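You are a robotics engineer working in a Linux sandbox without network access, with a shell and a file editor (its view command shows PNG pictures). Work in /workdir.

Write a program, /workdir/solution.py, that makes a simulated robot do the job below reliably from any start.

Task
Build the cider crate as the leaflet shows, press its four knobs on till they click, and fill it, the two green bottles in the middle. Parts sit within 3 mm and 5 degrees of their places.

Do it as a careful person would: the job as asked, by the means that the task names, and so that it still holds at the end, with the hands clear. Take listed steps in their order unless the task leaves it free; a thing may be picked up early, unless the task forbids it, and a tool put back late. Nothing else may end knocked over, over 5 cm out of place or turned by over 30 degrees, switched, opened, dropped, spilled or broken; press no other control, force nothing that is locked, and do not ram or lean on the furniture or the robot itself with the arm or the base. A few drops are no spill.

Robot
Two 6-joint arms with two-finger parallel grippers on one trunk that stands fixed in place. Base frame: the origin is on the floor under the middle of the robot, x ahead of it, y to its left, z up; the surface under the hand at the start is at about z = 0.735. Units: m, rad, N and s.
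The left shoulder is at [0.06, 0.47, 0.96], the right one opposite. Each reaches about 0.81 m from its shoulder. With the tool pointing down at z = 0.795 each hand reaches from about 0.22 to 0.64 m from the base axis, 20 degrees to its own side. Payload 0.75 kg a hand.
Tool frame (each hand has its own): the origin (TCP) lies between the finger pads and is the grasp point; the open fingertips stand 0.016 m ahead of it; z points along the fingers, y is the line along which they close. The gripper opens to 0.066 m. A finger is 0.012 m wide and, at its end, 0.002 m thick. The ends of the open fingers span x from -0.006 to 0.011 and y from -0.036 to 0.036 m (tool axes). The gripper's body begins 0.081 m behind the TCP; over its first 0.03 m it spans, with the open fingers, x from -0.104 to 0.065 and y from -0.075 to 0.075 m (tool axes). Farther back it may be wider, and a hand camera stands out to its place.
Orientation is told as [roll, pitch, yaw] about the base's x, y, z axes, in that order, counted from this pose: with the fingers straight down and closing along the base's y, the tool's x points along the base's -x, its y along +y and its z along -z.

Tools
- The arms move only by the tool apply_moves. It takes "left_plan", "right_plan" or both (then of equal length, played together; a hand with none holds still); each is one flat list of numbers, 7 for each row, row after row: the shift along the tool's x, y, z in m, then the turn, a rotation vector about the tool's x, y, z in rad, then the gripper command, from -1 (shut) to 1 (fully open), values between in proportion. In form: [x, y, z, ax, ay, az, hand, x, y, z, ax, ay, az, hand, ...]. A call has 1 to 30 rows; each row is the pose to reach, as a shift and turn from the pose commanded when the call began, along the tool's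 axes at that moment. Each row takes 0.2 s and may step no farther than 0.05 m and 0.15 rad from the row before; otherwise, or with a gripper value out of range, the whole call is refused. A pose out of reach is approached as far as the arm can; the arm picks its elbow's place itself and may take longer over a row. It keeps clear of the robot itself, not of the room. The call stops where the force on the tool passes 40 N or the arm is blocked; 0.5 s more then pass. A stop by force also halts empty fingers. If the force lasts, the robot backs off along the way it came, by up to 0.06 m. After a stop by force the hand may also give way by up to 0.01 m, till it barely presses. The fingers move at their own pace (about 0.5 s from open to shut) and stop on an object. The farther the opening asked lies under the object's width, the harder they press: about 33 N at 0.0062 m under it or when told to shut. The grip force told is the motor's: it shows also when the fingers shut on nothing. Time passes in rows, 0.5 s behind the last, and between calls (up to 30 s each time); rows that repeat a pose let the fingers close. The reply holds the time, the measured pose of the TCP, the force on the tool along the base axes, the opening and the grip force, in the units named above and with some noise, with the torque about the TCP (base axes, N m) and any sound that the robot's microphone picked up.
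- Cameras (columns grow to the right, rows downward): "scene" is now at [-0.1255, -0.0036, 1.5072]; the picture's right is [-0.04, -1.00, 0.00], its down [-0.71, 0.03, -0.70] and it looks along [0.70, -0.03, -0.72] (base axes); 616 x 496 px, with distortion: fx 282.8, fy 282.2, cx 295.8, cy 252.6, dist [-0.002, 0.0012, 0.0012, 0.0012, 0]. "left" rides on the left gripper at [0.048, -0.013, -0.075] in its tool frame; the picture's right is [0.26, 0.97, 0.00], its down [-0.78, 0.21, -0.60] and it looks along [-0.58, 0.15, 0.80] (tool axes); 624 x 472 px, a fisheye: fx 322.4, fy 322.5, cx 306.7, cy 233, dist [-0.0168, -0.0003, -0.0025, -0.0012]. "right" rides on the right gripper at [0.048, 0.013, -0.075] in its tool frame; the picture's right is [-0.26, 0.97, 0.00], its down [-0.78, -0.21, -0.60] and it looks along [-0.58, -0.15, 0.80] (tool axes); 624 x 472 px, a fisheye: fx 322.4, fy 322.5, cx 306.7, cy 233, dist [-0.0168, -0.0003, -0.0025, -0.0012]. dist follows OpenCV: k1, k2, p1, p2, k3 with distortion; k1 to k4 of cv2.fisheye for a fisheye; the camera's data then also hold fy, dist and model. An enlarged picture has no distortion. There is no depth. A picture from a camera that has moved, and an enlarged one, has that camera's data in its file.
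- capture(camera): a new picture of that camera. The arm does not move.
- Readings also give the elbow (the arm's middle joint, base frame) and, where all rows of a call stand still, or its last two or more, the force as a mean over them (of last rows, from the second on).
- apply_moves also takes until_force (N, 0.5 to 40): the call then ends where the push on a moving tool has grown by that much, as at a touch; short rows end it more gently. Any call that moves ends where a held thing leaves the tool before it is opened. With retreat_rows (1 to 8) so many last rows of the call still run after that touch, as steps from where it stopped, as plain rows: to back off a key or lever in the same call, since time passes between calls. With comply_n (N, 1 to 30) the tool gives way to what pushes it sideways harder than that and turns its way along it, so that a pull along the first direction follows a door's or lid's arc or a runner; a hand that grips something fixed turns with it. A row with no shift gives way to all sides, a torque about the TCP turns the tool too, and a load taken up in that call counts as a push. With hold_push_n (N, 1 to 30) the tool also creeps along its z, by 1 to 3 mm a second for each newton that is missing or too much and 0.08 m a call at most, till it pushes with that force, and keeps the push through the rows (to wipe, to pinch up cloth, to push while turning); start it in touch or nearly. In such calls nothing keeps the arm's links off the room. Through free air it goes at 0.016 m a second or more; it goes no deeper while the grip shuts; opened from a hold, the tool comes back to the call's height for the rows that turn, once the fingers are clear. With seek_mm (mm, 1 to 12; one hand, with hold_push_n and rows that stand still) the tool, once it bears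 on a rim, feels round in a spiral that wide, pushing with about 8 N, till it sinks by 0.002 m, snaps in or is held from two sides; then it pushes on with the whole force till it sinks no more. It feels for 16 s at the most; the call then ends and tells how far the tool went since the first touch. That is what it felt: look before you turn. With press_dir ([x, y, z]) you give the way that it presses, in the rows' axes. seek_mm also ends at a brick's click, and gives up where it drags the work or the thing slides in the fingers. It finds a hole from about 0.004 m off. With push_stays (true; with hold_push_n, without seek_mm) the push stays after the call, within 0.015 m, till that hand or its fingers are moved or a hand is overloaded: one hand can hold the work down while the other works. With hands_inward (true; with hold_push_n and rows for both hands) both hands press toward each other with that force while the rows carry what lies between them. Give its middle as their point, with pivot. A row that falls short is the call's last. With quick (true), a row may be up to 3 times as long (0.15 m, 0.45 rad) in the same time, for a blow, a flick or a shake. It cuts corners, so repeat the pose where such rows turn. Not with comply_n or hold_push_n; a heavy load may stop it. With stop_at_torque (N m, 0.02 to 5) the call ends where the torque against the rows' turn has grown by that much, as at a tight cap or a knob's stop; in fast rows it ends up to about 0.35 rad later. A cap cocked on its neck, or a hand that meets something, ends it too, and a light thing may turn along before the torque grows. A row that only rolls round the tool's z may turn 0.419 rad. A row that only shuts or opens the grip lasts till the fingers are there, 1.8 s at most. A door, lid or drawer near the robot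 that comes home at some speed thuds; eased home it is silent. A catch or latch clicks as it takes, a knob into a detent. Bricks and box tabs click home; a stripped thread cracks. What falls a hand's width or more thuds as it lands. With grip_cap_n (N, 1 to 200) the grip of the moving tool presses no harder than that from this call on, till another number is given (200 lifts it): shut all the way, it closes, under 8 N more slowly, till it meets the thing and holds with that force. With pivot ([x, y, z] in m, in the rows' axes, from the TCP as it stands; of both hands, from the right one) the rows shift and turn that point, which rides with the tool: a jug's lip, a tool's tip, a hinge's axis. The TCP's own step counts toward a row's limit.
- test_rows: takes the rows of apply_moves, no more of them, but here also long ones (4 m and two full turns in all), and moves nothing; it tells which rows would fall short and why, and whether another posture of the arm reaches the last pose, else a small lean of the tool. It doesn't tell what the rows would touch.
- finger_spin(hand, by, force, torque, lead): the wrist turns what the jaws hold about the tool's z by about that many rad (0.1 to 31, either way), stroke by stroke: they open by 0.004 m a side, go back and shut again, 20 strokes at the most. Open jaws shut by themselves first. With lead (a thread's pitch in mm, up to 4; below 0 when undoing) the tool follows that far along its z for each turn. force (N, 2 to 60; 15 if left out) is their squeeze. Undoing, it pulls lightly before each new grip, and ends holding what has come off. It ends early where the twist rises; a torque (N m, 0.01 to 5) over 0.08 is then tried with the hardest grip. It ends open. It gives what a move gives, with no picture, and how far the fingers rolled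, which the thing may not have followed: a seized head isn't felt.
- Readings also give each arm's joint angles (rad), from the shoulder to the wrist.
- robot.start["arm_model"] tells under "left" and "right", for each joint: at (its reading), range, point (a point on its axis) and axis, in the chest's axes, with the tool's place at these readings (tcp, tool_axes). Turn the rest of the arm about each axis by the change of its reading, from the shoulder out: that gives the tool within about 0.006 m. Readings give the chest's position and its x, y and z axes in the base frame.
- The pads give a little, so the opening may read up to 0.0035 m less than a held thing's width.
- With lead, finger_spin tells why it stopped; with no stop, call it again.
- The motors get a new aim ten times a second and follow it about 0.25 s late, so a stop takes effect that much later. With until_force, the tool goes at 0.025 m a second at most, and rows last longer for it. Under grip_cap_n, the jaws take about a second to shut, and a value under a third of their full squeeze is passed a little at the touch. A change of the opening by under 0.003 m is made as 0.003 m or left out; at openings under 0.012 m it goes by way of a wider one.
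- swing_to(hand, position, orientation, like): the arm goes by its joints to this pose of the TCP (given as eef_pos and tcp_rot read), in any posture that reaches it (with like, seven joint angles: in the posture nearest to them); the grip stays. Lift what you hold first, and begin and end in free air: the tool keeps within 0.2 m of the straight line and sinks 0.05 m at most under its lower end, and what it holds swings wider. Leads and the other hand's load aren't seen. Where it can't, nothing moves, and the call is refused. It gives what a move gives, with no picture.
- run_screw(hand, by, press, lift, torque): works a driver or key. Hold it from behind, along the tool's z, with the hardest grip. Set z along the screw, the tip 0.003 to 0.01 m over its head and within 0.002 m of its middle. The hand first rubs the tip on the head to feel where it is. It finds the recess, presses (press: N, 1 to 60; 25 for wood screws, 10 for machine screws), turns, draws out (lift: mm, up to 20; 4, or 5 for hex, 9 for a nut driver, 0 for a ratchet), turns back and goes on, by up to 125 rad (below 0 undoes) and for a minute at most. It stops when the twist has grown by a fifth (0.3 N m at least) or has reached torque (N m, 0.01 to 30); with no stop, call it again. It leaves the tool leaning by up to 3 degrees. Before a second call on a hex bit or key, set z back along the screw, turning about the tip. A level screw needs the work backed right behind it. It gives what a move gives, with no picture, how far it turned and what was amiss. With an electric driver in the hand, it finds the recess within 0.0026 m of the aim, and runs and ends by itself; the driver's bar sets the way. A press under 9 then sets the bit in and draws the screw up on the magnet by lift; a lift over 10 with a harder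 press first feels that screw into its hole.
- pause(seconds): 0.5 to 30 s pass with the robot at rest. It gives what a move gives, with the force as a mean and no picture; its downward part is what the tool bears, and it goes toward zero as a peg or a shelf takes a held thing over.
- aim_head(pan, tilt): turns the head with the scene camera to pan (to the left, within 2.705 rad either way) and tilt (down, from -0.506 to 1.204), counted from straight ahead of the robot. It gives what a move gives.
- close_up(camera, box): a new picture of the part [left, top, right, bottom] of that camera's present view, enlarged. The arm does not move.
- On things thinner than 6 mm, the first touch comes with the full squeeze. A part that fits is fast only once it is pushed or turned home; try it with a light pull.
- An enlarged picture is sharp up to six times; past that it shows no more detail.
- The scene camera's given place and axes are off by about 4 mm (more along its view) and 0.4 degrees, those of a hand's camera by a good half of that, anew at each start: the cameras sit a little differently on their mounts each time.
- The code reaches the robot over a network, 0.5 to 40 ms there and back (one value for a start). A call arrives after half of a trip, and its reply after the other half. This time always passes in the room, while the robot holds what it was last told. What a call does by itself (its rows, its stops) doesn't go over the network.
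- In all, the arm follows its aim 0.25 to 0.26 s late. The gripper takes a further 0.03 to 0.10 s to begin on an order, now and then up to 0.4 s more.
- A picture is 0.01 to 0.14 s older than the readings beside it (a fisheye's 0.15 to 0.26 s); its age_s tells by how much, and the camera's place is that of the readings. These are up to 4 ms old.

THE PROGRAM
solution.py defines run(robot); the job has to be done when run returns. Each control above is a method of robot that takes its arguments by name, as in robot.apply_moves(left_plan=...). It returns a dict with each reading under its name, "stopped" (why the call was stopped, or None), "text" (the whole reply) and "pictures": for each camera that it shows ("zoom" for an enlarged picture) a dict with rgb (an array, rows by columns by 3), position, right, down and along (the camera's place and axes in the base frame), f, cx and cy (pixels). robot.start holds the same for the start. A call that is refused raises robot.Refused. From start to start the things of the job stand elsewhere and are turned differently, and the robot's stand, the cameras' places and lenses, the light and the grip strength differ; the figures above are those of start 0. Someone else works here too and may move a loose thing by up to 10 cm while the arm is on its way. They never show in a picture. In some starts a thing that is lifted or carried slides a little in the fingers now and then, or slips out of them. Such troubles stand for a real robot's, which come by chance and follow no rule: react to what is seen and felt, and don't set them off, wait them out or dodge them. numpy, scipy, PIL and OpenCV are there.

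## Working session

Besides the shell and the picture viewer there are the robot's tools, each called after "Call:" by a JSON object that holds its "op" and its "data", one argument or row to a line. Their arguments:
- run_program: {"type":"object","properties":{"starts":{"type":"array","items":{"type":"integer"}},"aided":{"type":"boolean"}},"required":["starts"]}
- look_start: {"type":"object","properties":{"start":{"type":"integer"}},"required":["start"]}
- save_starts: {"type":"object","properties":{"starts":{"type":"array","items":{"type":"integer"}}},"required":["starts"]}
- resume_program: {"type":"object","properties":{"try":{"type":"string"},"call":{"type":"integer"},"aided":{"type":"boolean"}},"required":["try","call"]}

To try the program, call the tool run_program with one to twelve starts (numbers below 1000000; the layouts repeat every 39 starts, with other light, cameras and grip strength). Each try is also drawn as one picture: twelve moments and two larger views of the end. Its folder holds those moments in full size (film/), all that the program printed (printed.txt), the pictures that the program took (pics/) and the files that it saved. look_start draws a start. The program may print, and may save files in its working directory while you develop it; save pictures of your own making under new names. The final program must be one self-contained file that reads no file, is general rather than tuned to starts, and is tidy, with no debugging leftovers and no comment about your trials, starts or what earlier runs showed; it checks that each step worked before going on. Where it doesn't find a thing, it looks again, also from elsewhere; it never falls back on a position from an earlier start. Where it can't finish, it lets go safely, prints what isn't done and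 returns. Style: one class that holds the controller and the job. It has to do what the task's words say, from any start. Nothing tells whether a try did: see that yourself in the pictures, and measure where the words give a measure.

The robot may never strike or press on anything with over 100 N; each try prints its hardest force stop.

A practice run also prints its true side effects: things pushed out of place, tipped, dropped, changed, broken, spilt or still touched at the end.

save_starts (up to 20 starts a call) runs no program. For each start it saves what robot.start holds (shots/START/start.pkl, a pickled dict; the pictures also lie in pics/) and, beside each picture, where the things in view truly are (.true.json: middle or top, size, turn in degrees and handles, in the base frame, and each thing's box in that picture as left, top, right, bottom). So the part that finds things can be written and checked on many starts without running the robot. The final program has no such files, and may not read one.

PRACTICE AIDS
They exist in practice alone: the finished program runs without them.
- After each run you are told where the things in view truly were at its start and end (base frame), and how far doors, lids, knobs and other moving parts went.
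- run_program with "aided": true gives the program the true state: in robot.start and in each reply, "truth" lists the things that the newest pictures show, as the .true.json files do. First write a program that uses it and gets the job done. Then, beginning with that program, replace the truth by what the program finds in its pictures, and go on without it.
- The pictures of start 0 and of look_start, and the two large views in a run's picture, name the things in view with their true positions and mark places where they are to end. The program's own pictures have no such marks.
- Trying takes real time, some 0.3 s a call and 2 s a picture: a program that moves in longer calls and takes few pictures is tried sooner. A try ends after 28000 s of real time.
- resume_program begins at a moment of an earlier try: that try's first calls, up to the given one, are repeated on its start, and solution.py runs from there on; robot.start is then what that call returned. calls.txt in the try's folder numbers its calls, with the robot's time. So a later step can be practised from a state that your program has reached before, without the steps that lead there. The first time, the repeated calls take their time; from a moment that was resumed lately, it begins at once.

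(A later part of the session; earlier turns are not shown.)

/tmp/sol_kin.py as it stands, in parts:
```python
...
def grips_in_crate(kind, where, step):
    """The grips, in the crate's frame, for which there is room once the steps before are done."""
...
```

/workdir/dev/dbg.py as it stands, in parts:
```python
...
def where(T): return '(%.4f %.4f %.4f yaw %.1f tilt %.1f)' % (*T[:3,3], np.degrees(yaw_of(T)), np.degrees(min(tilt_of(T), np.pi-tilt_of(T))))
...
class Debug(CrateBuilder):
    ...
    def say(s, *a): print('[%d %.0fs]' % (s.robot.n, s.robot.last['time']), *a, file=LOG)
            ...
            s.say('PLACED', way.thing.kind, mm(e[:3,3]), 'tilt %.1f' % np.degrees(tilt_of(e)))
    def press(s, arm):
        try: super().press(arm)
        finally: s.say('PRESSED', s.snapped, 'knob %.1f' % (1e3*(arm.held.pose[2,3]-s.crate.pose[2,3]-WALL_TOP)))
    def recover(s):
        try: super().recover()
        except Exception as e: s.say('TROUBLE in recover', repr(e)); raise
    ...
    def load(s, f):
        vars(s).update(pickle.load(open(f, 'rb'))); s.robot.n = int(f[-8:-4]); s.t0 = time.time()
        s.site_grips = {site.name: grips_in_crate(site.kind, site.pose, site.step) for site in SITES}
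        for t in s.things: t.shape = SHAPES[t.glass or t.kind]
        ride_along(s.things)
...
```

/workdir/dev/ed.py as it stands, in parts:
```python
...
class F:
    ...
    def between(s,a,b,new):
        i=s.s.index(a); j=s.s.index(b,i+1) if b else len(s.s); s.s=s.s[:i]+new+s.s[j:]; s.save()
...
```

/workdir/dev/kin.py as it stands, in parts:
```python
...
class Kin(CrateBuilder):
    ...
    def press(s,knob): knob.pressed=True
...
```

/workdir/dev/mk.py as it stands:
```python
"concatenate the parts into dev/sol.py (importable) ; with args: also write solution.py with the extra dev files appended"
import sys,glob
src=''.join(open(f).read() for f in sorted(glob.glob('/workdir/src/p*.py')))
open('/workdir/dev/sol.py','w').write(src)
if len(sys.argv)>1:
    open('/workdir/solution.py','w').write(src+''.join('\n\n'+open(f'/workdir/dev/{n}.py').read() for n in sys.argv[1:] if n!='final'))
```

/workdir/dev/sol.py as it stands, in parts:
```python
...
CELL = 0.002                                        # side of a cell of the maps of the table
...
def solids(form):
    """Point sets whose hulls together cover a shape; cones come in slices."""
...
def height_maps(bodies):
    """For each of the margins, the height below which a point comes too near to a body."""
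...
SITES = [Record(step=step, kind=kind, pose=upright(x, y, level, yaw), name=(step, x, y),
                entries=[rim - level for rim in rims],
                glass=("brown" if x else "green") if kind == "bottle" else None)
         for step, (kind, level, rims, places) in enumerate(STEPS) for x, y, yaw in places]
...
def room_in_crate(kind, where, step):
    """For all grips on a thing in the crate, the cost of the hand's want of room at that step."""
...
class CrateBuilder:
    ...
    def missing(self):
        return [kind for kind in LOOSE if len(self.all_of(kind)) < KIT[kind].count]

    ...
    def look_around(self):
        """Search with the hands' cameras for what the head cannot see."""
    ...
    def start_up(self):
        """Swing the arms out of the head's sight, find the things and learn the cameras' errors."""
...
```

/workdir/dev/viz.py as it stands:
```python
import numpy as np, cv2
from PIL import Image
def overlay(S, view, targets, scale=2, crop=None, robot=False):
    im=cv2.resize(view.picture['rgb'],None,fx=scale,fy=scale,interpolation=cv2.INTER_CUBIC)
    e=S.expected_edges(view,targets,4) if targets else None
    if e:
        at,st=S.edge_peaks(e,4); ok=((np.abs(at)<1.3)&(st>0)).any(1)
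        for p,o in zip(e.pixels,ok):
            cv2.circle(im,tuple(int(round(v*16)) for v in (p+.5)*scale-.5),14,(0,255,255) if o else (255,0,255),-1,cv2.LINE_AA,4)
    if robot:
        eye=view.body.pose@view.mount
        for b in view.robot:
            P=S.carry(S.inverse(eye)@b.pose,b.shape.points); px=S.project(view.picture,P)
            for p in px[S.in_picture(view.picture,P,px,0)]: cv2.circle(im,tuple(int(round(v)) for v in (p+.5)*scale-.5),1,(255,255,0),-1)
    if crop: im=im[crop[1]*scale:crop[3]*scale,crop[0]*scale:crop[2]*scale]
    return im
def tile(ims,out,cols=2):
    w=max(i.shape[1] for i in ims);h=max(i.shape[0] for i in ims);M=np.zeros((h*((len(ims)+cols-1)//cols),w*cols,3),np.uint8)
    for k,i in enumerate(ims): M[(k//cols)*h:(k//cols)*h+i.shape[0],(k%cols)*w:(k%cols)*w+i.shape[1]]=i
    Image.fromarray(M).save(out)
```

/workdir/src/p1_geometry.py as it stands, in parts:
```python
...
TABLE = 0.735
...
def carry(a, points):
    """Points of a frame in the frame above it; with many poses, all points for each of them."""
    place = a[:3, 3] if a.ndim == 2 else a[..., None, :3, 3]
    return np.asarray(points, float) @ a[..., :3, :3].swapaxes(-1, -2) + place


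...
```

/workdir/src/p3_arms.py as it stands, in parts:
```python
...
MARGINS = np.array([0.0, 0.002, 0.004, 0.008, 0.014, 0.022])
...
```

```bash
cd /workdir; sed -n 290,553p src/p1_geometry.py; cat src/p2_finding.py
```

```text
    depth = np.where(rays[:, 2] < -1e-6, (TABLE - origin[2]) / np.minimum(rays[:, 2], -1e-6), 9.0)
    colour, owner = np.tile(np.array(RED, float), (len(rays), 1)), np.full(len(rays), -1)
    for number, body in enumerate(bodies):
        to_middle = carry(body.pose, body.shape.middle) - origin
        along = rays @ to_middle
        near = np.flatnonzero(to_middle @ to_middle - along ** 2 < body.shape.radius ** 2)
        if not len(near):
            continue
        axes = body.pose[:3, :3]
        reach, normal, paint = hit_shape(body.shape, carry(inverse(body.pose), origin),
                                         rays[near] @ axes)
        won = reach < depth[near]
        light = 0.68 + 0.32 * (normal[won] @ axes[2])
        near = near[won]
        depth[near], colour[near], owner[near] = reach[won], paint[won] * light[:, None], number
    return depth, colour, owner


def outline(form, eye):
    """Samples of all edges of a shape, with the flanks of its cones as seen from the eye."""
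    points, tangents = [form.points], [form.tangents]
    for x, y, z0, z1, r0, r1 in form.cones[form.cones[:, 3] - form.cones[:, 2] > 0.003, :6]:
        away = np.hypot(eye[0] - x, eye[1] - y)
        grazing = (r0 + (r1 - r0) / (z1 - z0) * (eye[2] - z0)) / max(away, 1e-6)
        if abs(grazing) < 1:
            count = max(1, int((z1 - z0) / 0.003))
            for side in (-1, 1):
                angle = np.arctan2(eye[1] - y, eye[0] - x) + side * np.arccos(grazing)
                a, b = (np.array([x + r * np.cos(angle), y + r * np.sin(angle), z])
                        for r, z in ((r0, z0), (r1, z1)))
                points.append(a + np.outer((np.arange(count) + 0.5) / count, b - a))
                tangents.append(np.tile(unit(b - a), (count, 1)))
    return np.concatenate(points), np.concatenate(tangents)


# ---------------------------------------------------------------- cameras

def camera_pose(picture):
    axes = np.column_stack([picture["right"], picture["down"], picture["along"]])
    return pose(picture["position"], Rotation.from_matrix(axes).as_matrix())


def project(picture, points):
    """Pixels of points that are given in the camera's frame."""
    x, y, z = np.moveaxis(points, -1, 0)
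    if picture.get("model") == "fisheye":
        radius = np.maximum(np.hypot(x, y), 1e-9)
        angle = np.minimum(np.arctan2(radius, z), 1.4)
        gain = angle * np.polyval([*picture["dist"][::-1], 1], angle * angle) / radius
        x, y = x * gain, y * gain
    else:
        z = np.maximum(z, 1e-3)
        x, y = x / z, y / z
        if "dist" in picture:
            k1, k2, p1, p2, k3 = picture["dist"]
            square = np.minimum(x * x + y * y, 4.0)
            gain = np.polyval([k3, k2, k1, 1], square)
            x, y = (x * gain + 2 * p1 * x * y + p2 * (square + 2 * x * x),
                    y * gain + 2 * p2 * x * y + p1 * (square + 2 * y * y))
    return np.stack([picture["cx"] + picture["f"] * x,
                     picture["cy"] + picture.get("fy", picture["f"]) * y], -1)


def in_picture(picture, points, pixels, border=4):
    rows, columns = picture["rgb"].shape[:2]
    return ((pixels[..., 0] > border) & (pixels[..., 0] < columns - 1 - border) &
            (pixels[..., 1] > border) & (pixels[..., 1] < rows - 1 - border) &
            (points[..., 2] > 0.55 * length(points)))


def sample(image, pixels):
    """The image's values at a 2-d array of pixels."""
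    return cv2.remap(image, pixels.astype(np.float32), None, cv2.INTER_LINEAR,
                     borderMode=cv2.BORDER_REPLICATE)


def expected_edges(view, targets, reach):
    """The edges of the targets that a view should show, each with the evidence across it.

    The evidence is the picture's colour step, in the sense that the model predicts, at every
    pixel within `reach` of the predicted place.
    """
    eye = view.body.pose @ view.mount
    back, origin = inverse(eye), eye[:3, 3]
    parts = [outline(body.shape, carry(inverse(body.pose), origin)) for body in targets]
    owner = np.concatenate([np.full(len(p), k) for k, (p, _) in enumerate(parts)])
    local = np.concatenate([p for p, _ in parts])
    points = np.concatenate([carry(b.pose, p) for b, (p, _) in zip(targets, parts)])
    tangents = np.concatenate([t @ b.pose[:3, :3].T for b, (_, t) in zip(targets, parts)])
    rays, away = unit(points - origin), length(points - origin)
    across = np.cross(rays, tangents)
    seen = carry(back, points)
    keep = np.flatnonzero(in_picture(view.picture, seen, project(view.picture, seen)) &
                          (length(across) > 0.25))
    bodies = view.things + view.robot
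    keep = keep[cast(bodies, origin, rays[keep])[0] > away[keep] - 0.001]
    aside = unit(across[keep]) * 2.0 / view.picture["f"]
    sides = [cast(bodies, origin, unit(rays[keep] + sign * aside)) for sign in (1, -1)]
    contrast = sides[0][1] - sides[1][1]
    usable = (length(contrast) > 28) & (np.minimum(sides[0][0], sides[1][0]) > away[keep] - 0.012)
    others = [link for link in view.robot if all(link is not body for body in targets)]
    for sign in (1, -1):
        depth, _, link = cast(others, origin, unit(rays[keep] + sign * 4 * aside))
        usable &= (link < 0) | (depth > away[keep] - 0.003)
    keep, aside, contrast = keep[usable], aside[usable], contrast[usable]
    if not len(keep):
        return None
    pixels = project(view.picture, seen[keep])
    along = unit(project(view.picture, carry(back, points[keep] + 1e-4 * tangents[keep])) - pixels)
    normals = along[:, ::-1] * (1, -1)
    outward = project(view.picture, carry(back, points[keep] + 1e-2 * aside)) - pixels
    normals *= np.sign((outward * normals).sum(1))[:, None]
    line = pixels[:, None] + np.arange(-reach - 1, reach + 2)[:, None] * normals[:, None]
    colours = sum(sample(view.image, line + k * along[:, None]) for k in (-1.2, 0, 1.2)) / 3
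    steps = (colours[:, 2:] - colours[:, :-2]) / 2
    evidence = np.einsum("nsc,nc->ns", steps, unit(contrast))
    evidence *= evidence > 0.6 * length(steps)
    return Record(view=view, owner=owner[keep], local=local[keep], pixels=pixels, normals=normals,
                  evidence=evidence, contrast=length(contrast), across=unit(aside),
                  worth=np.minimum(length(contrast) / 110, 1) ** 2)


def edge_offsets(edges, targets, slots):
    """How far the model's edges now lie from where they were sampled, and the derivatives."""
    view = edges.view
    eye = view.body.pose @ view.mount
    poses = np.array([body.pose for body in targets])[edges.owner]
    points = np.einsum("nij,nj->ni", poses[:, :3, :3], edges.local) + poses[:, :3, 3]
    probes = carry(inverse(eye), points + np.vstack([np.zeros(3), 1e-5 * np.eye(3)])[:, None])
    moved = ((project(view.picture, probes) - edges.pixels) * edges.normals).sum(2)
    slope = ((moved[1:] - moved[0]) / 1e-5).T
    jacobian = np.zeros((len(points), 6 * len(slots)))
    for number, body in [(-1, view.body), *enumerate(targets)]:
        if id(body) not in slots:
            body = body.carrier
        if id(body) in slots:
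            rows = edges.owner == number if number >= 0 else slice(None)
            lever = np.cross(points[rows] - body.pose[:3, 3], slope[rows])
            change = np.hstack([slope[rows] @ body.pose[:3, :3], lever @ body.pose[:3, :3]])
            jacobian[rows, slots[id(body)]] += change if number >= 0 else -change
    return moved[0], jacobian


def belief(body, spread, base=None, expected=None):
    """A prior: the body's pose (relative to base, if given) with a spread along its own axes.

    The spread is six standard deviations or a covariance matrix.
    """
    if expected is None:
        expected = body.pose.copy() if base is None else inverse(base.pose) @ body.pose
    root = np.diag(spread) if np.ndim(spread) == 1 else np.linalg.cholesky(spread)
    return Record(body=body, base=base, expected=expected, weight=np.linalg.inv(root))


def belief_terms(beliefs, slots):
    """Information matrix and gradient of the priors."""
    size = 6 * len(slots)
    information, gradient = np.zeros((size, size)), np.zeros(size)
    for prior in beliefs:
        relative = prior.body.pose if prior.base is None else inverse(prior.base.pose) @ prior.body.pose
        jacobian = np.zeros((6, size))
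        if id(prior.body) in slots:
            jacobian[:, slots[id(prior.body)]] = np.eye(6)
        if id(prior.base) in slots:
            back = relative[:3, :3].T
            lever = back @ np.cross(relative[:3, 3], np.eye(3))
            jacobian[:, slots[id(prior.base)]] = -np.block([[back, lever], [np.zeros((3, 3)), back]])
        jacobian = prior.weight @ jacobian
        information += jacobian.T @ jacobian
        gradient += jacobian.T @ prior.weight @ twist(inverse(prior.expected) @ relative)
    return information, gradient


def edge_peaks(edges, reach):
    """Place and strength (0 to 1) of the local maxima of the evidence."""
    before, here, after = edges.evidence[:, :-2], edges.evidence[:, 1:-1], edges.evidence[:, 2:]
    strength = np.clip(here / (2.0 + 0.07 * edges.contrast[:, None]), 0, 1)
    strength *= (here > before) & (here >= after) & (strength > 0.3)
    refined = 0.5 * (before - after) / np.minimum(before - 2 * here + after, -1e-6)
    return np.arange(1 - reach, reach) + np.clip(refined, -0.5, 0.5), strength


def search_step(views, targets, slots, beliefs, reach):
    """Coarse stage: the step of the free bodies after which most edges meet some evidence."""
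    sets = [e for e in (expected_edges(view, targets, reach) for view in views) if e]
    if not sets:
        return np.zeros(6 * len(slots))
    jacobian = np.vstack([edge_offsets(edges, targets, slots)[1] for edges in sets])
    strength = np.vstack([edge_peaks(edges, reach)[1] for edges in sets]).astype(np.float32)
    worth = np.concatenate([edges.worth for edges in sets])[:, None]
    thinned = slice(None, None, 1 + len(strength) // 500)
    jacobian, strength, worth = jacobian[thinned], strength[thinned], worth[thinned]
    information, gradient = belief_terms(beliefs, slots)
    centre = -np.linalg.solve(information, gradient)
    mean, scatter = centre, 2.0 * np.linalg.inv(information)
    draws, rows = np.random.default_rng(0), np.arange(len(strength))[:, None]
    tries = np.zeros((1, len(mean)))
    for width in np.geomspace(reach / 5, 1.0, 7):
        distance = np.arange(strength.shape[1])
        closeness = np.exp(-0.5 * ((distance[:, None] - distance) / width) ** 2).astype(np.float32)
        support = np.pad(worth * np.minimum(strength @ closeness, 1), ((0, 0), (1, 1)))
        tries = np.vstack([tries[:20], draws.multivariate_normal(mean, scatter, 1200, method="eigh")])
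        columns = np.clip(np.rint(jacobian @ tries.T).astype(int) + reach, 0, 2 * reach)
        surprise = (((tries - centre) @ information) * (tries - centre)).sum(1)
        tries = tries[np.argsort(0.3 * surprise - support[rows, columns].sum(0))[:60]]
        mean, scatter = tries[:15].mean(0), 0.85 * np.cov(tries.T) + 0.15 * scatter
    return tries[0]


def fit_poses(views, targets, beliefs, reaches=(16,)):
    """Fit the bodies that have beliefs, so that the targets' edges match the views.

    Returns the covariance of each free body and, for each target, how many edge samples were
    expected and how many of them were found, with those of its riders. The counts are matrices,
    by the direction in which the samples hold the target; faint samples count for less.
    """
    free = list({id(body): body for prior in beliefs for body in (prior.base, prior.body) if body}.values())
    slots = {id(body): slice(6 * k, 6 * k + 6) for k, body in enumerate(free)}

    def take(step):
        for body in free:
            body.pose = body.pose @ untwist(step[slots[id(body)]])
        ride_along(body for body in targets if id(body) not in slots)

    for reach in reaches:
        take(search_step(views, targets, slots, beliefs, reach))
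    for reach, gates in ((8, (5, 4, 3, 2.5)), (4, (2.5, 2, 1.6, 1.6))):
        sets = [e for e in (expected_edges(view, targets, reach) for view in views) if e]
        peaks = [edge_peaks(edges, reach) for edges in sets]
        for gate in gates:
            information, gradient = belief_terms(beliefs, slots)
            expected, found = np.zeros((2, len(targets), 3, 3))
            for edges, (places, strengths) in zip(sets, peaks):
                moved, jacobian = edge_offsets(edges, targets, slots)
                misses = moved[:, None] - places
                weights = strengths * np.maximum(1 - (misses / gate) ** 2, 0) ** 2
                chosen = np.arange(len(moved)), weights.argmax(1)
                weighted = jacobian.T * weights[chosen] * edges.worth / EDGE_NOISE ** 2
                information += weighted @ jacobian
                gradient += weighted @ misses[chosen]
                holds = np.einsum("n,ni,nj->nij", edges.worth, edges.across, edges.across)
                np.add.at(expected, edges.owner, holds)
                np.add.at(found, edges.owner, holds * (weights[chosen] > 0.1)[:, None, None])
            take(-np.linalg.solve(information, gradient))
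    scatter = np.linalg.inv(information)
    groups = {id(body): [other is body or other.carrier is body for other in targets] for body in targets}
    return Record(expected={key: expected[group].sum(0) for key, group in groups.items()},
                  found={key: found[group].sum(0) for key, group in groups.items()},
                  scatter={key: scatter[slot, slot] for key, slot in slots.items()})


def agreement(fit, body):
    """The share of a body's edges that were found, in the direction in which it is least."""
    found, expected = (counts[id(body)] + 3 * np.eye(3) for counts in (fit.found, fit.expected))
    return np.linalg.eigvals(np.linalg.solve(expected, found)).real.min()


def confirmed(fit, body):
    found, expected = np.trace(fit.found[id(body)]), np.trace(fit.expected[id(body)])
    return found > max(6, 0.5 * expected) and agreement(fit, body) > 0.42


def refuted(fit, body):
    return agreement(fit, body) < 0.33


# ---------------------------------------------------------------- finding things by colour

CELL = 0.002                                        # side of a cell of the maps of the table
MAP_CORNER, MAP_SIZE = np.array([0.05, -0.95]), (500, 950)
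MAP_POINTS = MAP_CORNER + CELL * np.moveaxis(np.indices(MAP_SIZE), 0, -1)

# What shows each kind from above: colour, half length, half width, height and least match.
MARKS = {
    "leaflet": ("white", 0.205, 0.008, 0.005, 0.30),
    "crate": ("warm", 0.125, 0.090, 0.014, 0.45),
    "long": ("warm", 0.123, 0.013, 0.015, 0.40),
    "short": ("green", 0.089, 0.013, 0.015, 0.40),
    "divider": ("white", 0.066, 0.006, 0.062, 0.30),
    "bottle": ("warm", 0.014, 0.014, 0.166, 0.35),
    "knob": ("yellow", 0.012, 0.012, 0.014, 0.30),
}
ROUND = ("bottle", "knob")


def colour_masks(image):
    """Which pixels have the colours of the kit, once the picture is balanced on the table."""
    def hues(colours):
        red, green, blue = np.moveaxis(np.log(colours + 8), -1, 0)
        return red - green, blue - green, colours.max(-1)

    redness, blueness, level = hues(image)
    table = image[(redness > 0.22) & (blueness > -0.2) & (level > 50)]
    if len(table) > 5000:
        redness, blueness, level = hues(image * (RED / np.median(table, 0)).astype(np.float32))
    return {"table": (redness > 0.2) & (blueness > -0.15) & (level > 45),
            "warm": (np.abs(redness - 0.1) < 0.23) & (blueness < -0.06) & (level > 110),
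            "yellow": (np.abs(redness - 0.1) < 0.25) & (blueness < -0.5) & (level > 90),
            "green": (redness < -0.2) & (blueness > -0.4) & (level > 70),
            "white": (np.abs(redness) < 0.15) & (blueness > -0.07) & (level > 120)}


def colour_map(views, colour, height):
    """Where a level plane shows the colour and no known thing or arm is in the way."""
    points = np.dstack([MAP_POINTS, np.full(MAP_SIZE, TABLE + height)])
    result = np.zeros(MAP_SIZE, bool)
    for view in views:
        eye = view.body.pose @ view.mount
        seen = carry(inverse(eye), points)
        pixels = project(view.picture, seen)
        shown = sample(colour_masks(view.image)[colour].astype(np.float32), pixels) > 0.5
        shown &= in_picture(view.picture, seen, pixels, 1) & ~result
        rays = points[shown] - eye[:3, 3]
        depth, _, owner = cast(view.things + view.robot, eye[:3, 3], unit(rays))
        shown[shown] = (owner < 0) | (depth > length(rays) + 0.03)
        result |= shown
    return result


def sightings(views, kind, table, count):
    """The likeliest places of things of a kind that stand on the table, the best one first."""
    colour, half_length, half_width, height, least = MARKS[kind]
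    shown = colour_map(views, colour, height).astype(np.float32)
    rim = 0.007
    half = int((np.hypot(half_length, half_width) + 2 * rim) / CELL)
    offsets = CELL * (np.moveaxis(np.indices((2 * half + 1,) * 2), 0, -1) - half)
    best, best_yaw = np.zeros((2, *MAP_SIZE))
    for yaw in [0.0] if kind in ROUND else np.radians(np.arange(-180, 0, 4)):
        local = np.abs(offsets @ about(2, yaw)[:2, :2])
        outside = (length(local) - half_length if kind in ROUND else
                   (local - (half_length, half_width)).max(-1))
        inner, ring = outside < 0, (outside > 0.002) & (outside < 0.002 + rim)
        match = cv2.filter2D(shown, -1, (inner / inner.sum() - ring / ring.sum()).astype(np.float32))
        best_yaw[match > best] = yaw
        best = np.maximum(match, best)
    best *= table > 0.01
    places = []
    while len(places) < count and best.max() > least:
        cell = np.unravel_index(best.argmax(), MAP_SIZE)
        places.append(upright(*MAP_POINTS[cell], TABLE, best_yaw[cell]))
        local = np.abs((MAP_POINTS - MAP_POINTS[cell]) @ places[-1][:2, :2])
        best[(local < (half_length + 0.008, half_width + 0.008)).all(-1)] = 0
    return places


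def glass_colour(views, bottle):
    """Whether a bottle is green or brown, from its neck and shoulder."""
    angle, height = np.meshgrid(np.linspace(0, 2 * np.pi, 24), np.linspace(0.10, 0.155, 12))
    radius = np.interp(height, (0.099, 0.138), (BOTTLE_RADIUS, 0.012))
    points = carry(bottle.pose, np.dstack([radius * np.cos(angle), radius * np.sin(angle), height]))
    votes = 0
    for view in views:
        eye = view.body.pose @ view.mount
        seen, rays = carry(inverse(eye), points), (points - eye[:3, 3]).reshape(-1, 3)
        pixels = project(view.picture, seen)
        clear = cast(view.things + view.robot, eye[:3, 3], unit(rays))[0] > length(rays) - 0.002
        colours = sample(view.image, pixels)[in_picture(view.picture, seen, pixels) &
                                             clear.reshape(angle.shape)]
        votes += np.sign(colours[:, 1] - colours[:, 0]).sum()
    return "green" if votes > 0 else "brown"


def table_top(views):
    """Map of how far inside the table's edge each cell lies, from the hull of the table's colour."""
    shown = cv2.morphologyEx(colour_map(views, "table", 0).astype(np.uint8), cv2.MORPH_OPEN,
                             np.ones((5, 5), np.uint8))
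    rims = cv2.findContours(shown, cv2.RETR_EXTERNAL, cv2.CHAIN_APPROX_SIMPLE)[0]
    hull = cv2.convexHull(max(rims, key=cv2.contourArea))
    inside = cv2.fillConvexPoly(np.zeros(MAP_SIZE, np.uint8), hull, 1)
    return CELL * cv2.distanceTransform(inside, cv2.DIST_L2, 5)
```

```bash
cd /workdir; export OMP_NUM_THREADS=1; python dev/mk.py; cat > /tmp/hm.py <<'E'
import sys,time; sys.path[:0]=['/workdir/dev']
from kin import *
b=Kin(2)
t=time.time()
for _ in range(10): m=height_maps(b.things)
print((time.time()-t)/10)
t=time.time()
for _ in range(10): pieces = [carry(body.pose, solid) for body in b.things for solid in solids(body.shape)]
print((time.time()-t)/10,len(pieces))
top=m[0].copy()
t=time.time()
for _ in range(10):
    x=top
    for r in (1,1,2,3,4):
        x=cv2.dilate(x,cv2.getStructuringElement(cv2.MORPH_ELLIPSE,(2*r+1,)*2))
print((time.time()-t)/10)
print(m.dtype)
for r in (1,2,3,4): print(cv2.getStructuringElement(cv2.MORPH_ELLIPSE,(2*r+1,)*2))
E
python /tmp/hm.py
```

```text
0.04794492721557617
0.002537393569946289 165
0.015599966049194336
float64
[[0 1 0]
 [1 1 1]
 [0 1 0]]
[[0 0 1 0 0]
 [1 1 1 1 1]
 [1 1 1 1 1]
 [1 1 1 1 1]
 [0 0 1 0 0]]
[[0 0 0 1 0 0 0]
 [0 1 1 1 1 1 0]
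 [1 1 1 1 1 1 1]
 [1 1 1 1 1 1 1]
 [1 1 1 1 1 1 1]
 [0 1 1 1 1 1 0]
 [0 0 0 1 0 0 0]]
[[0 0 0 0 1 0 0 0 0]
 [0 1 1 1 1 1 1 1 0]
 [0 1 1 1 1 1 1 1 0]
 [1 1 1 1 1 1 1 1 1]
 [1 1 1 1 1 1 1 1 1]
 [1 1 1 1 1 1 1 1 1]
 [0 1 1 1 1 1 1 1 0]
 [0 1 1 1 1 1 1 1 0]
 [0 0 0 0 1 0 0 0 0]]
```

```bash
cd /workdir; export OMP_NUM_THREADS=1; python - <<'E'
import sys; sys.path.insert(0,'/workdir/dev'); from ed import *
f=F('src/p3_arms.py')
f.between('    maps = []\n    for margin in MARGINS:','\n\ndef read_map','''    maps = [np.maximum(top, np.float32(TABLE - 0.001))]
    for margin, more in zip(MARGINS[1:], np.diff(MARGINS)):
        radius = round(more / CELL)
        disc = np.hypot(*np.indices((2 * radius + 1,) * 2) - radius) < radius + 0.3
        top = cv2.dilate(top, disc.astype(np.uint8))
        maps.append(np.maximum(top + np.float32(0.3 * margin), maps[0]))
    return np.array(maps)
''')
E
cat dev/ed.py; sed -n '/^def height_maps/,/^def crowding/p' src/p3_arms.py; python dev/mk.py; python /tmp/hm.py | head -1
```

```text
"tiny edit helper: from ed import *; f=F('src/..'); f.rep(a,b); f.between(a,b,new); f.save()"
class F:
    def __init__(s,p): s.p='/workdir/'+p; s.s=open(s.p).read()
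    def rep(s,a,b):
        assert s.s.count(a)==1,(s.s.count(a),a); s.s=s.s.replace(a,b); s.save()
    def between(s,a,b,new):
        i=s.s.index(a); j=s.s.index(b,i+1) if b else len(s.s); s.s=s.s[:i]+new+s.s[j:]; s.save()
    def save(s): open(s.p,'w').write(s.s)
def height_maps(bodies):
    """For each of the margins, the height below which a point comes too near to a body."""
    top = np.zeros(MAP_SIZE, np.float32)
    pieces = [carry(body.pose, solid) for body in bodies for solid in solids(body.shape)]
    for piece in sorted(pieces, key=lambda points: points[:, 2].max()):
        cells = np.rint(16 * (piece[:, 1::-1] - MAP_CORNER[::-1]) / CELL).astype(np.int32)
        cv2.fillConvexPoly(top, cv2.convexHull(cells), piece[:, 2].max(), shift=4)
    maps = [np.maximum(top, np.float32(TABLE - 0.001))]
    for margin, more in zip(MARGINS[1:], np.diff(MARGINS)):
        radius = round(more / CELL)
        disc = np.hypot(*np.indices((2 * radius + 1,) * 2) - radius) < radius + 0.3
        top = cv2.dilate(top, disc.astype(np.uint8))
        maps.append(np.maximum(top + np.float32(0.3 * margin), maps[0]))
    return np.array(maps)


def read_map(maps, points):
    cells = np.rint((points[..., :2] - MAP_CORNER) / CELL).astype(int)
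    return maps[..., cells[..., 0].clip(0, MAP_SIZE[0] - 1), cells[..., 1].clip(0, MAP_SIZE[1] - 1)]


def crowding(maps, points):
0.017423534393310548
```

```bash
cd /workdir; export OMP_NUM_THREADS=1; mkdir -p /tmp/kin; (python dev/kin.py $(seq 0 2 38) > /tmp/kin/a.txt 2>&1 &) ; (python dev/kin.py $(seq 1 2 37) > /tmp/kin/b.txt 2>&1 &); python - <<'E'
import sys; sys.path.insert(0,'/workdir/dev'); from ed import *
f=F('dev/dbg.py')
f.between("    def press(s, arm):","    def recover(s):","""    def press(s, knob):
        s.say('PRESS', knob.site)
        try: super().press(knob)
        finally: s.say('PRESSED', s.snapped)
    def rehearse(s, st, lim):
        t = time.time(); r = super().rehearse(st, lim); s.say('REHEARSE', where(st), '%.1f %.0fs' % (r, time.time()-t)); return r
""")
f.rep("        s.site_grips = {site.name: grips_in_crate(site.kind, site.pose, site.step) for site in SITES}\n","        s.room = {site.name: room_in_crate(site.kind, site.pose, site.step) for site in SITES}\n")
E
sleep 560; cat /tmp/kin/*.txt | awk '{print $1,$2,$3,$4,$5, ($0 ~ /FAIL/ ? "FAIL":"")}' | sort -n
```

```text
0 35s 27 worst 4.4 
1 34s 27 worst 3.6 
2 36s 28 worst 3.8 
3 34s 27 worst 4.3 
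4 43s 29 worst 7.0 
5 39s 27 worst 5.4 
6 37s 27 worst 4.8 
7 34s 28 worst 6.9 
8 41s 31 worst 6.4 
9 76s 19 worst 4.6 FAIL
10 32s 28 worst 6.4 
11 56s 31 worst 9.6 
12 101s 26 worst 4.0 FAIL
13 54s 30 worst 8.7 
14 39s 28 worst 5.0 
15 34s 27 worst 6.7 
16 40s 23 worst 6.3 FAIL
17 32s 28 worst 3.6 
18 42s 28 worst 9.0 
19 50s 31 worst 4.5 
20 40s 27 worst 5.3 
21 38s 28 worst 3.9 
22 35s 33 worst 10.7 
23 22s 25 worst 6.1 FAIL
24 35s 27 worst 5.0 
25 30s 33 worst 8.7 
```

```bash
cd /workdir; sleep 300; cat /tmp/kin/*.txt | awk '$1>25{print $1,$2,$3,$4,$5, ($0 ~ /FAIL/ ? "FAIL":"")}' | sort -n; grep -h FAIL /tmp/kin/*.txt
```

```text
26 33s 27 worst 7.1 
27 36s 27 worst 4.9 
28 37s 27 worst 5.5 
29 38s 27 worst 3.8 
30 28s 13 worst 4.2 FAIL
31 36s 28 worst 3.8 
32 38s 27 worst 5.0 
33 4s 0 worst 0.0 FAIL
34 46s 28 worst 9.7 
35 47s 28 worst 5.4 
36 37s 10 worst 3.4 FAIL
37 60s 31 worst 8.2 
38 33s 27 worst 4.1 
12 101s 26 worst 4.0 {(0.366 -0.016 0)=130 6s} {(0.330 0.020 90)=138 6s} {(0.366 0.020 0)=133 6s} {(0.402 -0.016 0)=138 6s} {(0.366 0.020 90)=150 6s} {(0.402 0.020 15)=629 5s} {(0.510 -0.520 75)=148 9s} {(0.474 -0.556 60)=148 9s} {(0.510 -0.556 75)=241 8s} {(0.456 -0.574 15)=141 9s} {(0.492 -0.538 15)=141 9s} {(0.492 -0.574 30)=140 9s} LONG>10:3.2(0.286 0.032 -93)(0.515 -0.425 -150) LONG>10:3.5(0.348 0.003 -93)(0.565 -0.500 -150) CRATE<35:2.3(0.475 0.010 -89)(0.366 -0.016 -0) di>12:0.5 di>12:0.6 sh<10:0.9 sh<30:1.3 lo<0:0.1 lo>0:0.1 sh<0:0.5 sh<20:2.4 lo>0:0.0 lo<0:0.2 kn>42:1.7 kn>12:0.5 kn>24:0.7 kn>24:1.8 bo>38:0.9 bo>20:0.3 bo>20:0.2 bo>38:4.0~slide bo>20:0.2 FAIL there is no way to bring a bottle to its place bottle
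16 40s 23 worst 6.3 {(0.366 0.074 0)=625 6s} {(0.366 0.110 0)=539 7s} {(0.438 -0.484 90)=2000 0s} {(0.420 -0.502 15)=2000 0s} {(0.402 -0.466 150)=2000 0s} {(0.402 0.074 0)=629 6s} {(0.384 -0.484 30)=2000 0s} {(0.402 0.110 0)=537 5s} {(0.402 -0.484 90)=2000 0s} {(0.384 0.110 150)=633 5s} {(0.510 -0.484 90)=2008 1s} {(0.474 -0.484 165)=2003 0s} LONG<0:3.4(0.396 0.089 -86)(0.390 0.625 30) LONG>20:4.7(0.271 0.095 -84)(0.490 -0.450 120) CRATE<35:1.8(0.538 0.098 -84)(0.402 0.110 -0) di>24:1.2 di>36:2.3 sh<0:0.8 sh<0:1.3 lo<0:0.1 lo<10:0.4 sh<0:0.5 sh<30:1.1 lo<0:0.2 lo>30:1.1 KNOB>0:2.8(0.320 -0.268 0)(0.240 -0.050 60) kn<0:0.3 kn>42:1.7 kn>34:2.2 kn>24:0.8 bo<52:6.3~slide FAIL there is no way to bring a bottle to its place bottle
30 28s 13 worst 4.2 {(0.366 0.074 0)=1019 4s} {(0.366 0.110 0)=1019 4s} {(0.402 0.074 0)=1021 4s} {(0.474 -0.502 15)=2000 0s} {(0.510 -0.502 15)=2000 0s} {(0.438 -0.502 15)=2000 0s} {(0.492 -0.484 165)=2000 0s} {(0.384 0.128 150)=1131 3s} {(0.402 0.110 0)=1121 3s} {(0.402 -0.520 0)=2000 0s} {(0.546 -0.466 30)=2000 0s} {(0.528 -0.484 165)=2000 0s} LONG<0:3.4(0.306 0.250 -89)(0.365 0.600 30) LONG>40:4.2(0.356 0.108 -86)(0.590 -0.375 -120) CRATE<35:1.3(0.530 0.110 -84)(0.366 0.074 -0) di>12:0.6 di>24:1.1 sh<0:0.8 sh<20:1.0 lo<0:0.1 lo<10:0.5 sh<0:0.5 sh<10:0.5 lo>20:0.3 lo<10:0.8 FAIL there is no way to bring a knob to its place knob
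36 37s 10 worst 3.4 {(0.366 0.038 0)=1316 3s} {(0.366 0.074 0)=1317 3s} {(0.402 0.038 0)=1317 3s} {(0.402 0.074 0)=1319 3s} {(0.348 0.092 105)=1322 4s} {(0.438 0.038 0)=1320 3s} {(0.384 0.092 120)=1714 2s} {(0.438 0.074 0)=1321 3s} {(0.384 0.110 165)=1319 4s} {(0.492 -0.538 90)=2000 0s} {(0.474 -0.538 165)=2000 0s} {(0.474 -0.520 30)=2000 0s} LONG>20:3.3(0.374 0.039 -88)(0.565 -0.400 -90) LONG>10:3.4(0.315 0.057 -90)(0.415 -0.500 90) CRATE<35:1.3(0.511 0.080 -82)(0.366 0.038 -0) di>12:0.5 di>24:0.7 sh<0:0.8 sh<20:1.2 lo>0:0.1 lo<0:0.3 sh<0:0.5 FAIL there is no way to bring a short to its place short
9 76s 19 worst 4.6 {(0.384 -0.052 15)=725 5s} {(0.366 -0.016 0)=728 6s} {(0.330 -0.034 90)=1327 4s} {(0.402 -0.016 15)=730 5s} {(0.402 -0.034 165)=1717 3s} {(0.456 -0.664 0)=737 7s} {(0.330 0.020 90)=737 5s} {(0.492 -0.664 0)=738 8s} {(0.366 -0.016 105)=1737 3s} {(0.420 -0.646 0)=741 8s} {(0.366 0.020 0)=731 6s} {(0.438 -0.034 15)=1128 4s} LONG>0:3.3(0.335 -0.025 -92)(0.365 -0.625 180) LONG>10:3.4(0.395 -0.017 -86)(0.565 -0.625 -150) CRATE>42:4.6(0.549 -0.050 -90)(0.384 -0.052 -165) di>12:0.5 di>0:0.6 sh<20:1.0 sh<30:1.4 lo>0:0.1 lo<0:0.1 sh<10:0.5 sh<30:2.8 lo>0:0.0 lo<0:0.0 kn>34:1.5 kn>12:0.6 kn>0:0.3 FAIL there is no way to bring a knob to its place knob
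23 22s 25 worst 6.1 {(0.510 -0.466 75)=2000 0s} {(0.510 -0.448 45)=2000 0s} {(0.492 -0.484 0)=2000 0s} {(0.492 -0.520 0)=2000 0s} {(0.546 -0.466 135)=2000 0s} {(0.546 -0.466 45)=2000 0s} {(0.528 -0.412 60)=2000 0s} {(0.546 -0.448 75)=2000 0s} {(0.402 0.110 165)=537 7s} {(0.564 -0.430 45)=2000 0s} {(0.528 -0.502 15)=2000 0s} {(0.546 -0.484 90)=2000 0s} LONG<0:3.2(0.365 0.114 -86)(0.365 0.625 30) BOTTLE<0:4.2(0.262 0.180 0)(0.540 0.675 -75) LONG>30:6.1(0.297 0.114 -95)(0.590 -0.325 -120) CRATE<24:1.0(0.507 0.105 -86)(0.402 0.110 -15) di>24:1.0 di>36:1.3 sh<0:0.8 sh<30:1.7 lo<0:0.1 lo<0:0.5 sh<0:0.5 sh<20:1.6 lo<0:0.4 lo>40:2.5 KNOB>0:2.7(0.312 -0.214 0)(0.240 -0.075 -0) kn<12:0.4 KNOB>12:2.9(0.352 -0.190 0)(0.240 -0.050 -0) kn<0:0.3 kn>34:1.4 kn>12:0.7 bo<20:0.2 FAIL there is no way to bring a bottle to its place bottle
33 4s 0 worst 0.0 {(0.474 -0.502 0)=2000 0s} {(0.438 -0.520 0)=2000 0s} {(0.510 -0.466 45)=2000 0s} {(0.546 -0.466 60)=2000 0s} {(0.510 -0.484 15)=2000 0s} {(0.564 -0.466 135)=2000 0s} {(0.438 -0.484 15)=2000 0s} {(0.510 -0.520 0)=2000 0s} {(0.384 0.164 150)=2003 1s} {(0.402 0.128 165)=2003 1s} {(0.402 -0.520 0)=2000 0s} {(0.582 -0.466 45)=2000 0s} FAIL there is no way to bring a divider to its place divider
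```

```bash
cd /workdir; cat > dev/x7.py <<'E'
def run(robot):
    b=Debug(robot)
    try:
        b.start_up(); m=b.missing()
        try: b.look_around()
        except RuntimeError as e: print('TROUBLE',e)
        pickle.dump(([(t.kind,t.glass,t.pose) for t in b.things], b.table.astype(np.float16)), open('lay.pkl','wb'))
        print('missing',m,b.missing(),len(b.things),sum(t.glass=='green' for t in b.things))
    except Exception: print(traceback.format_exc()[-700:])
E
python dev/mk.py dbg x7
```

```text
(no output)
```

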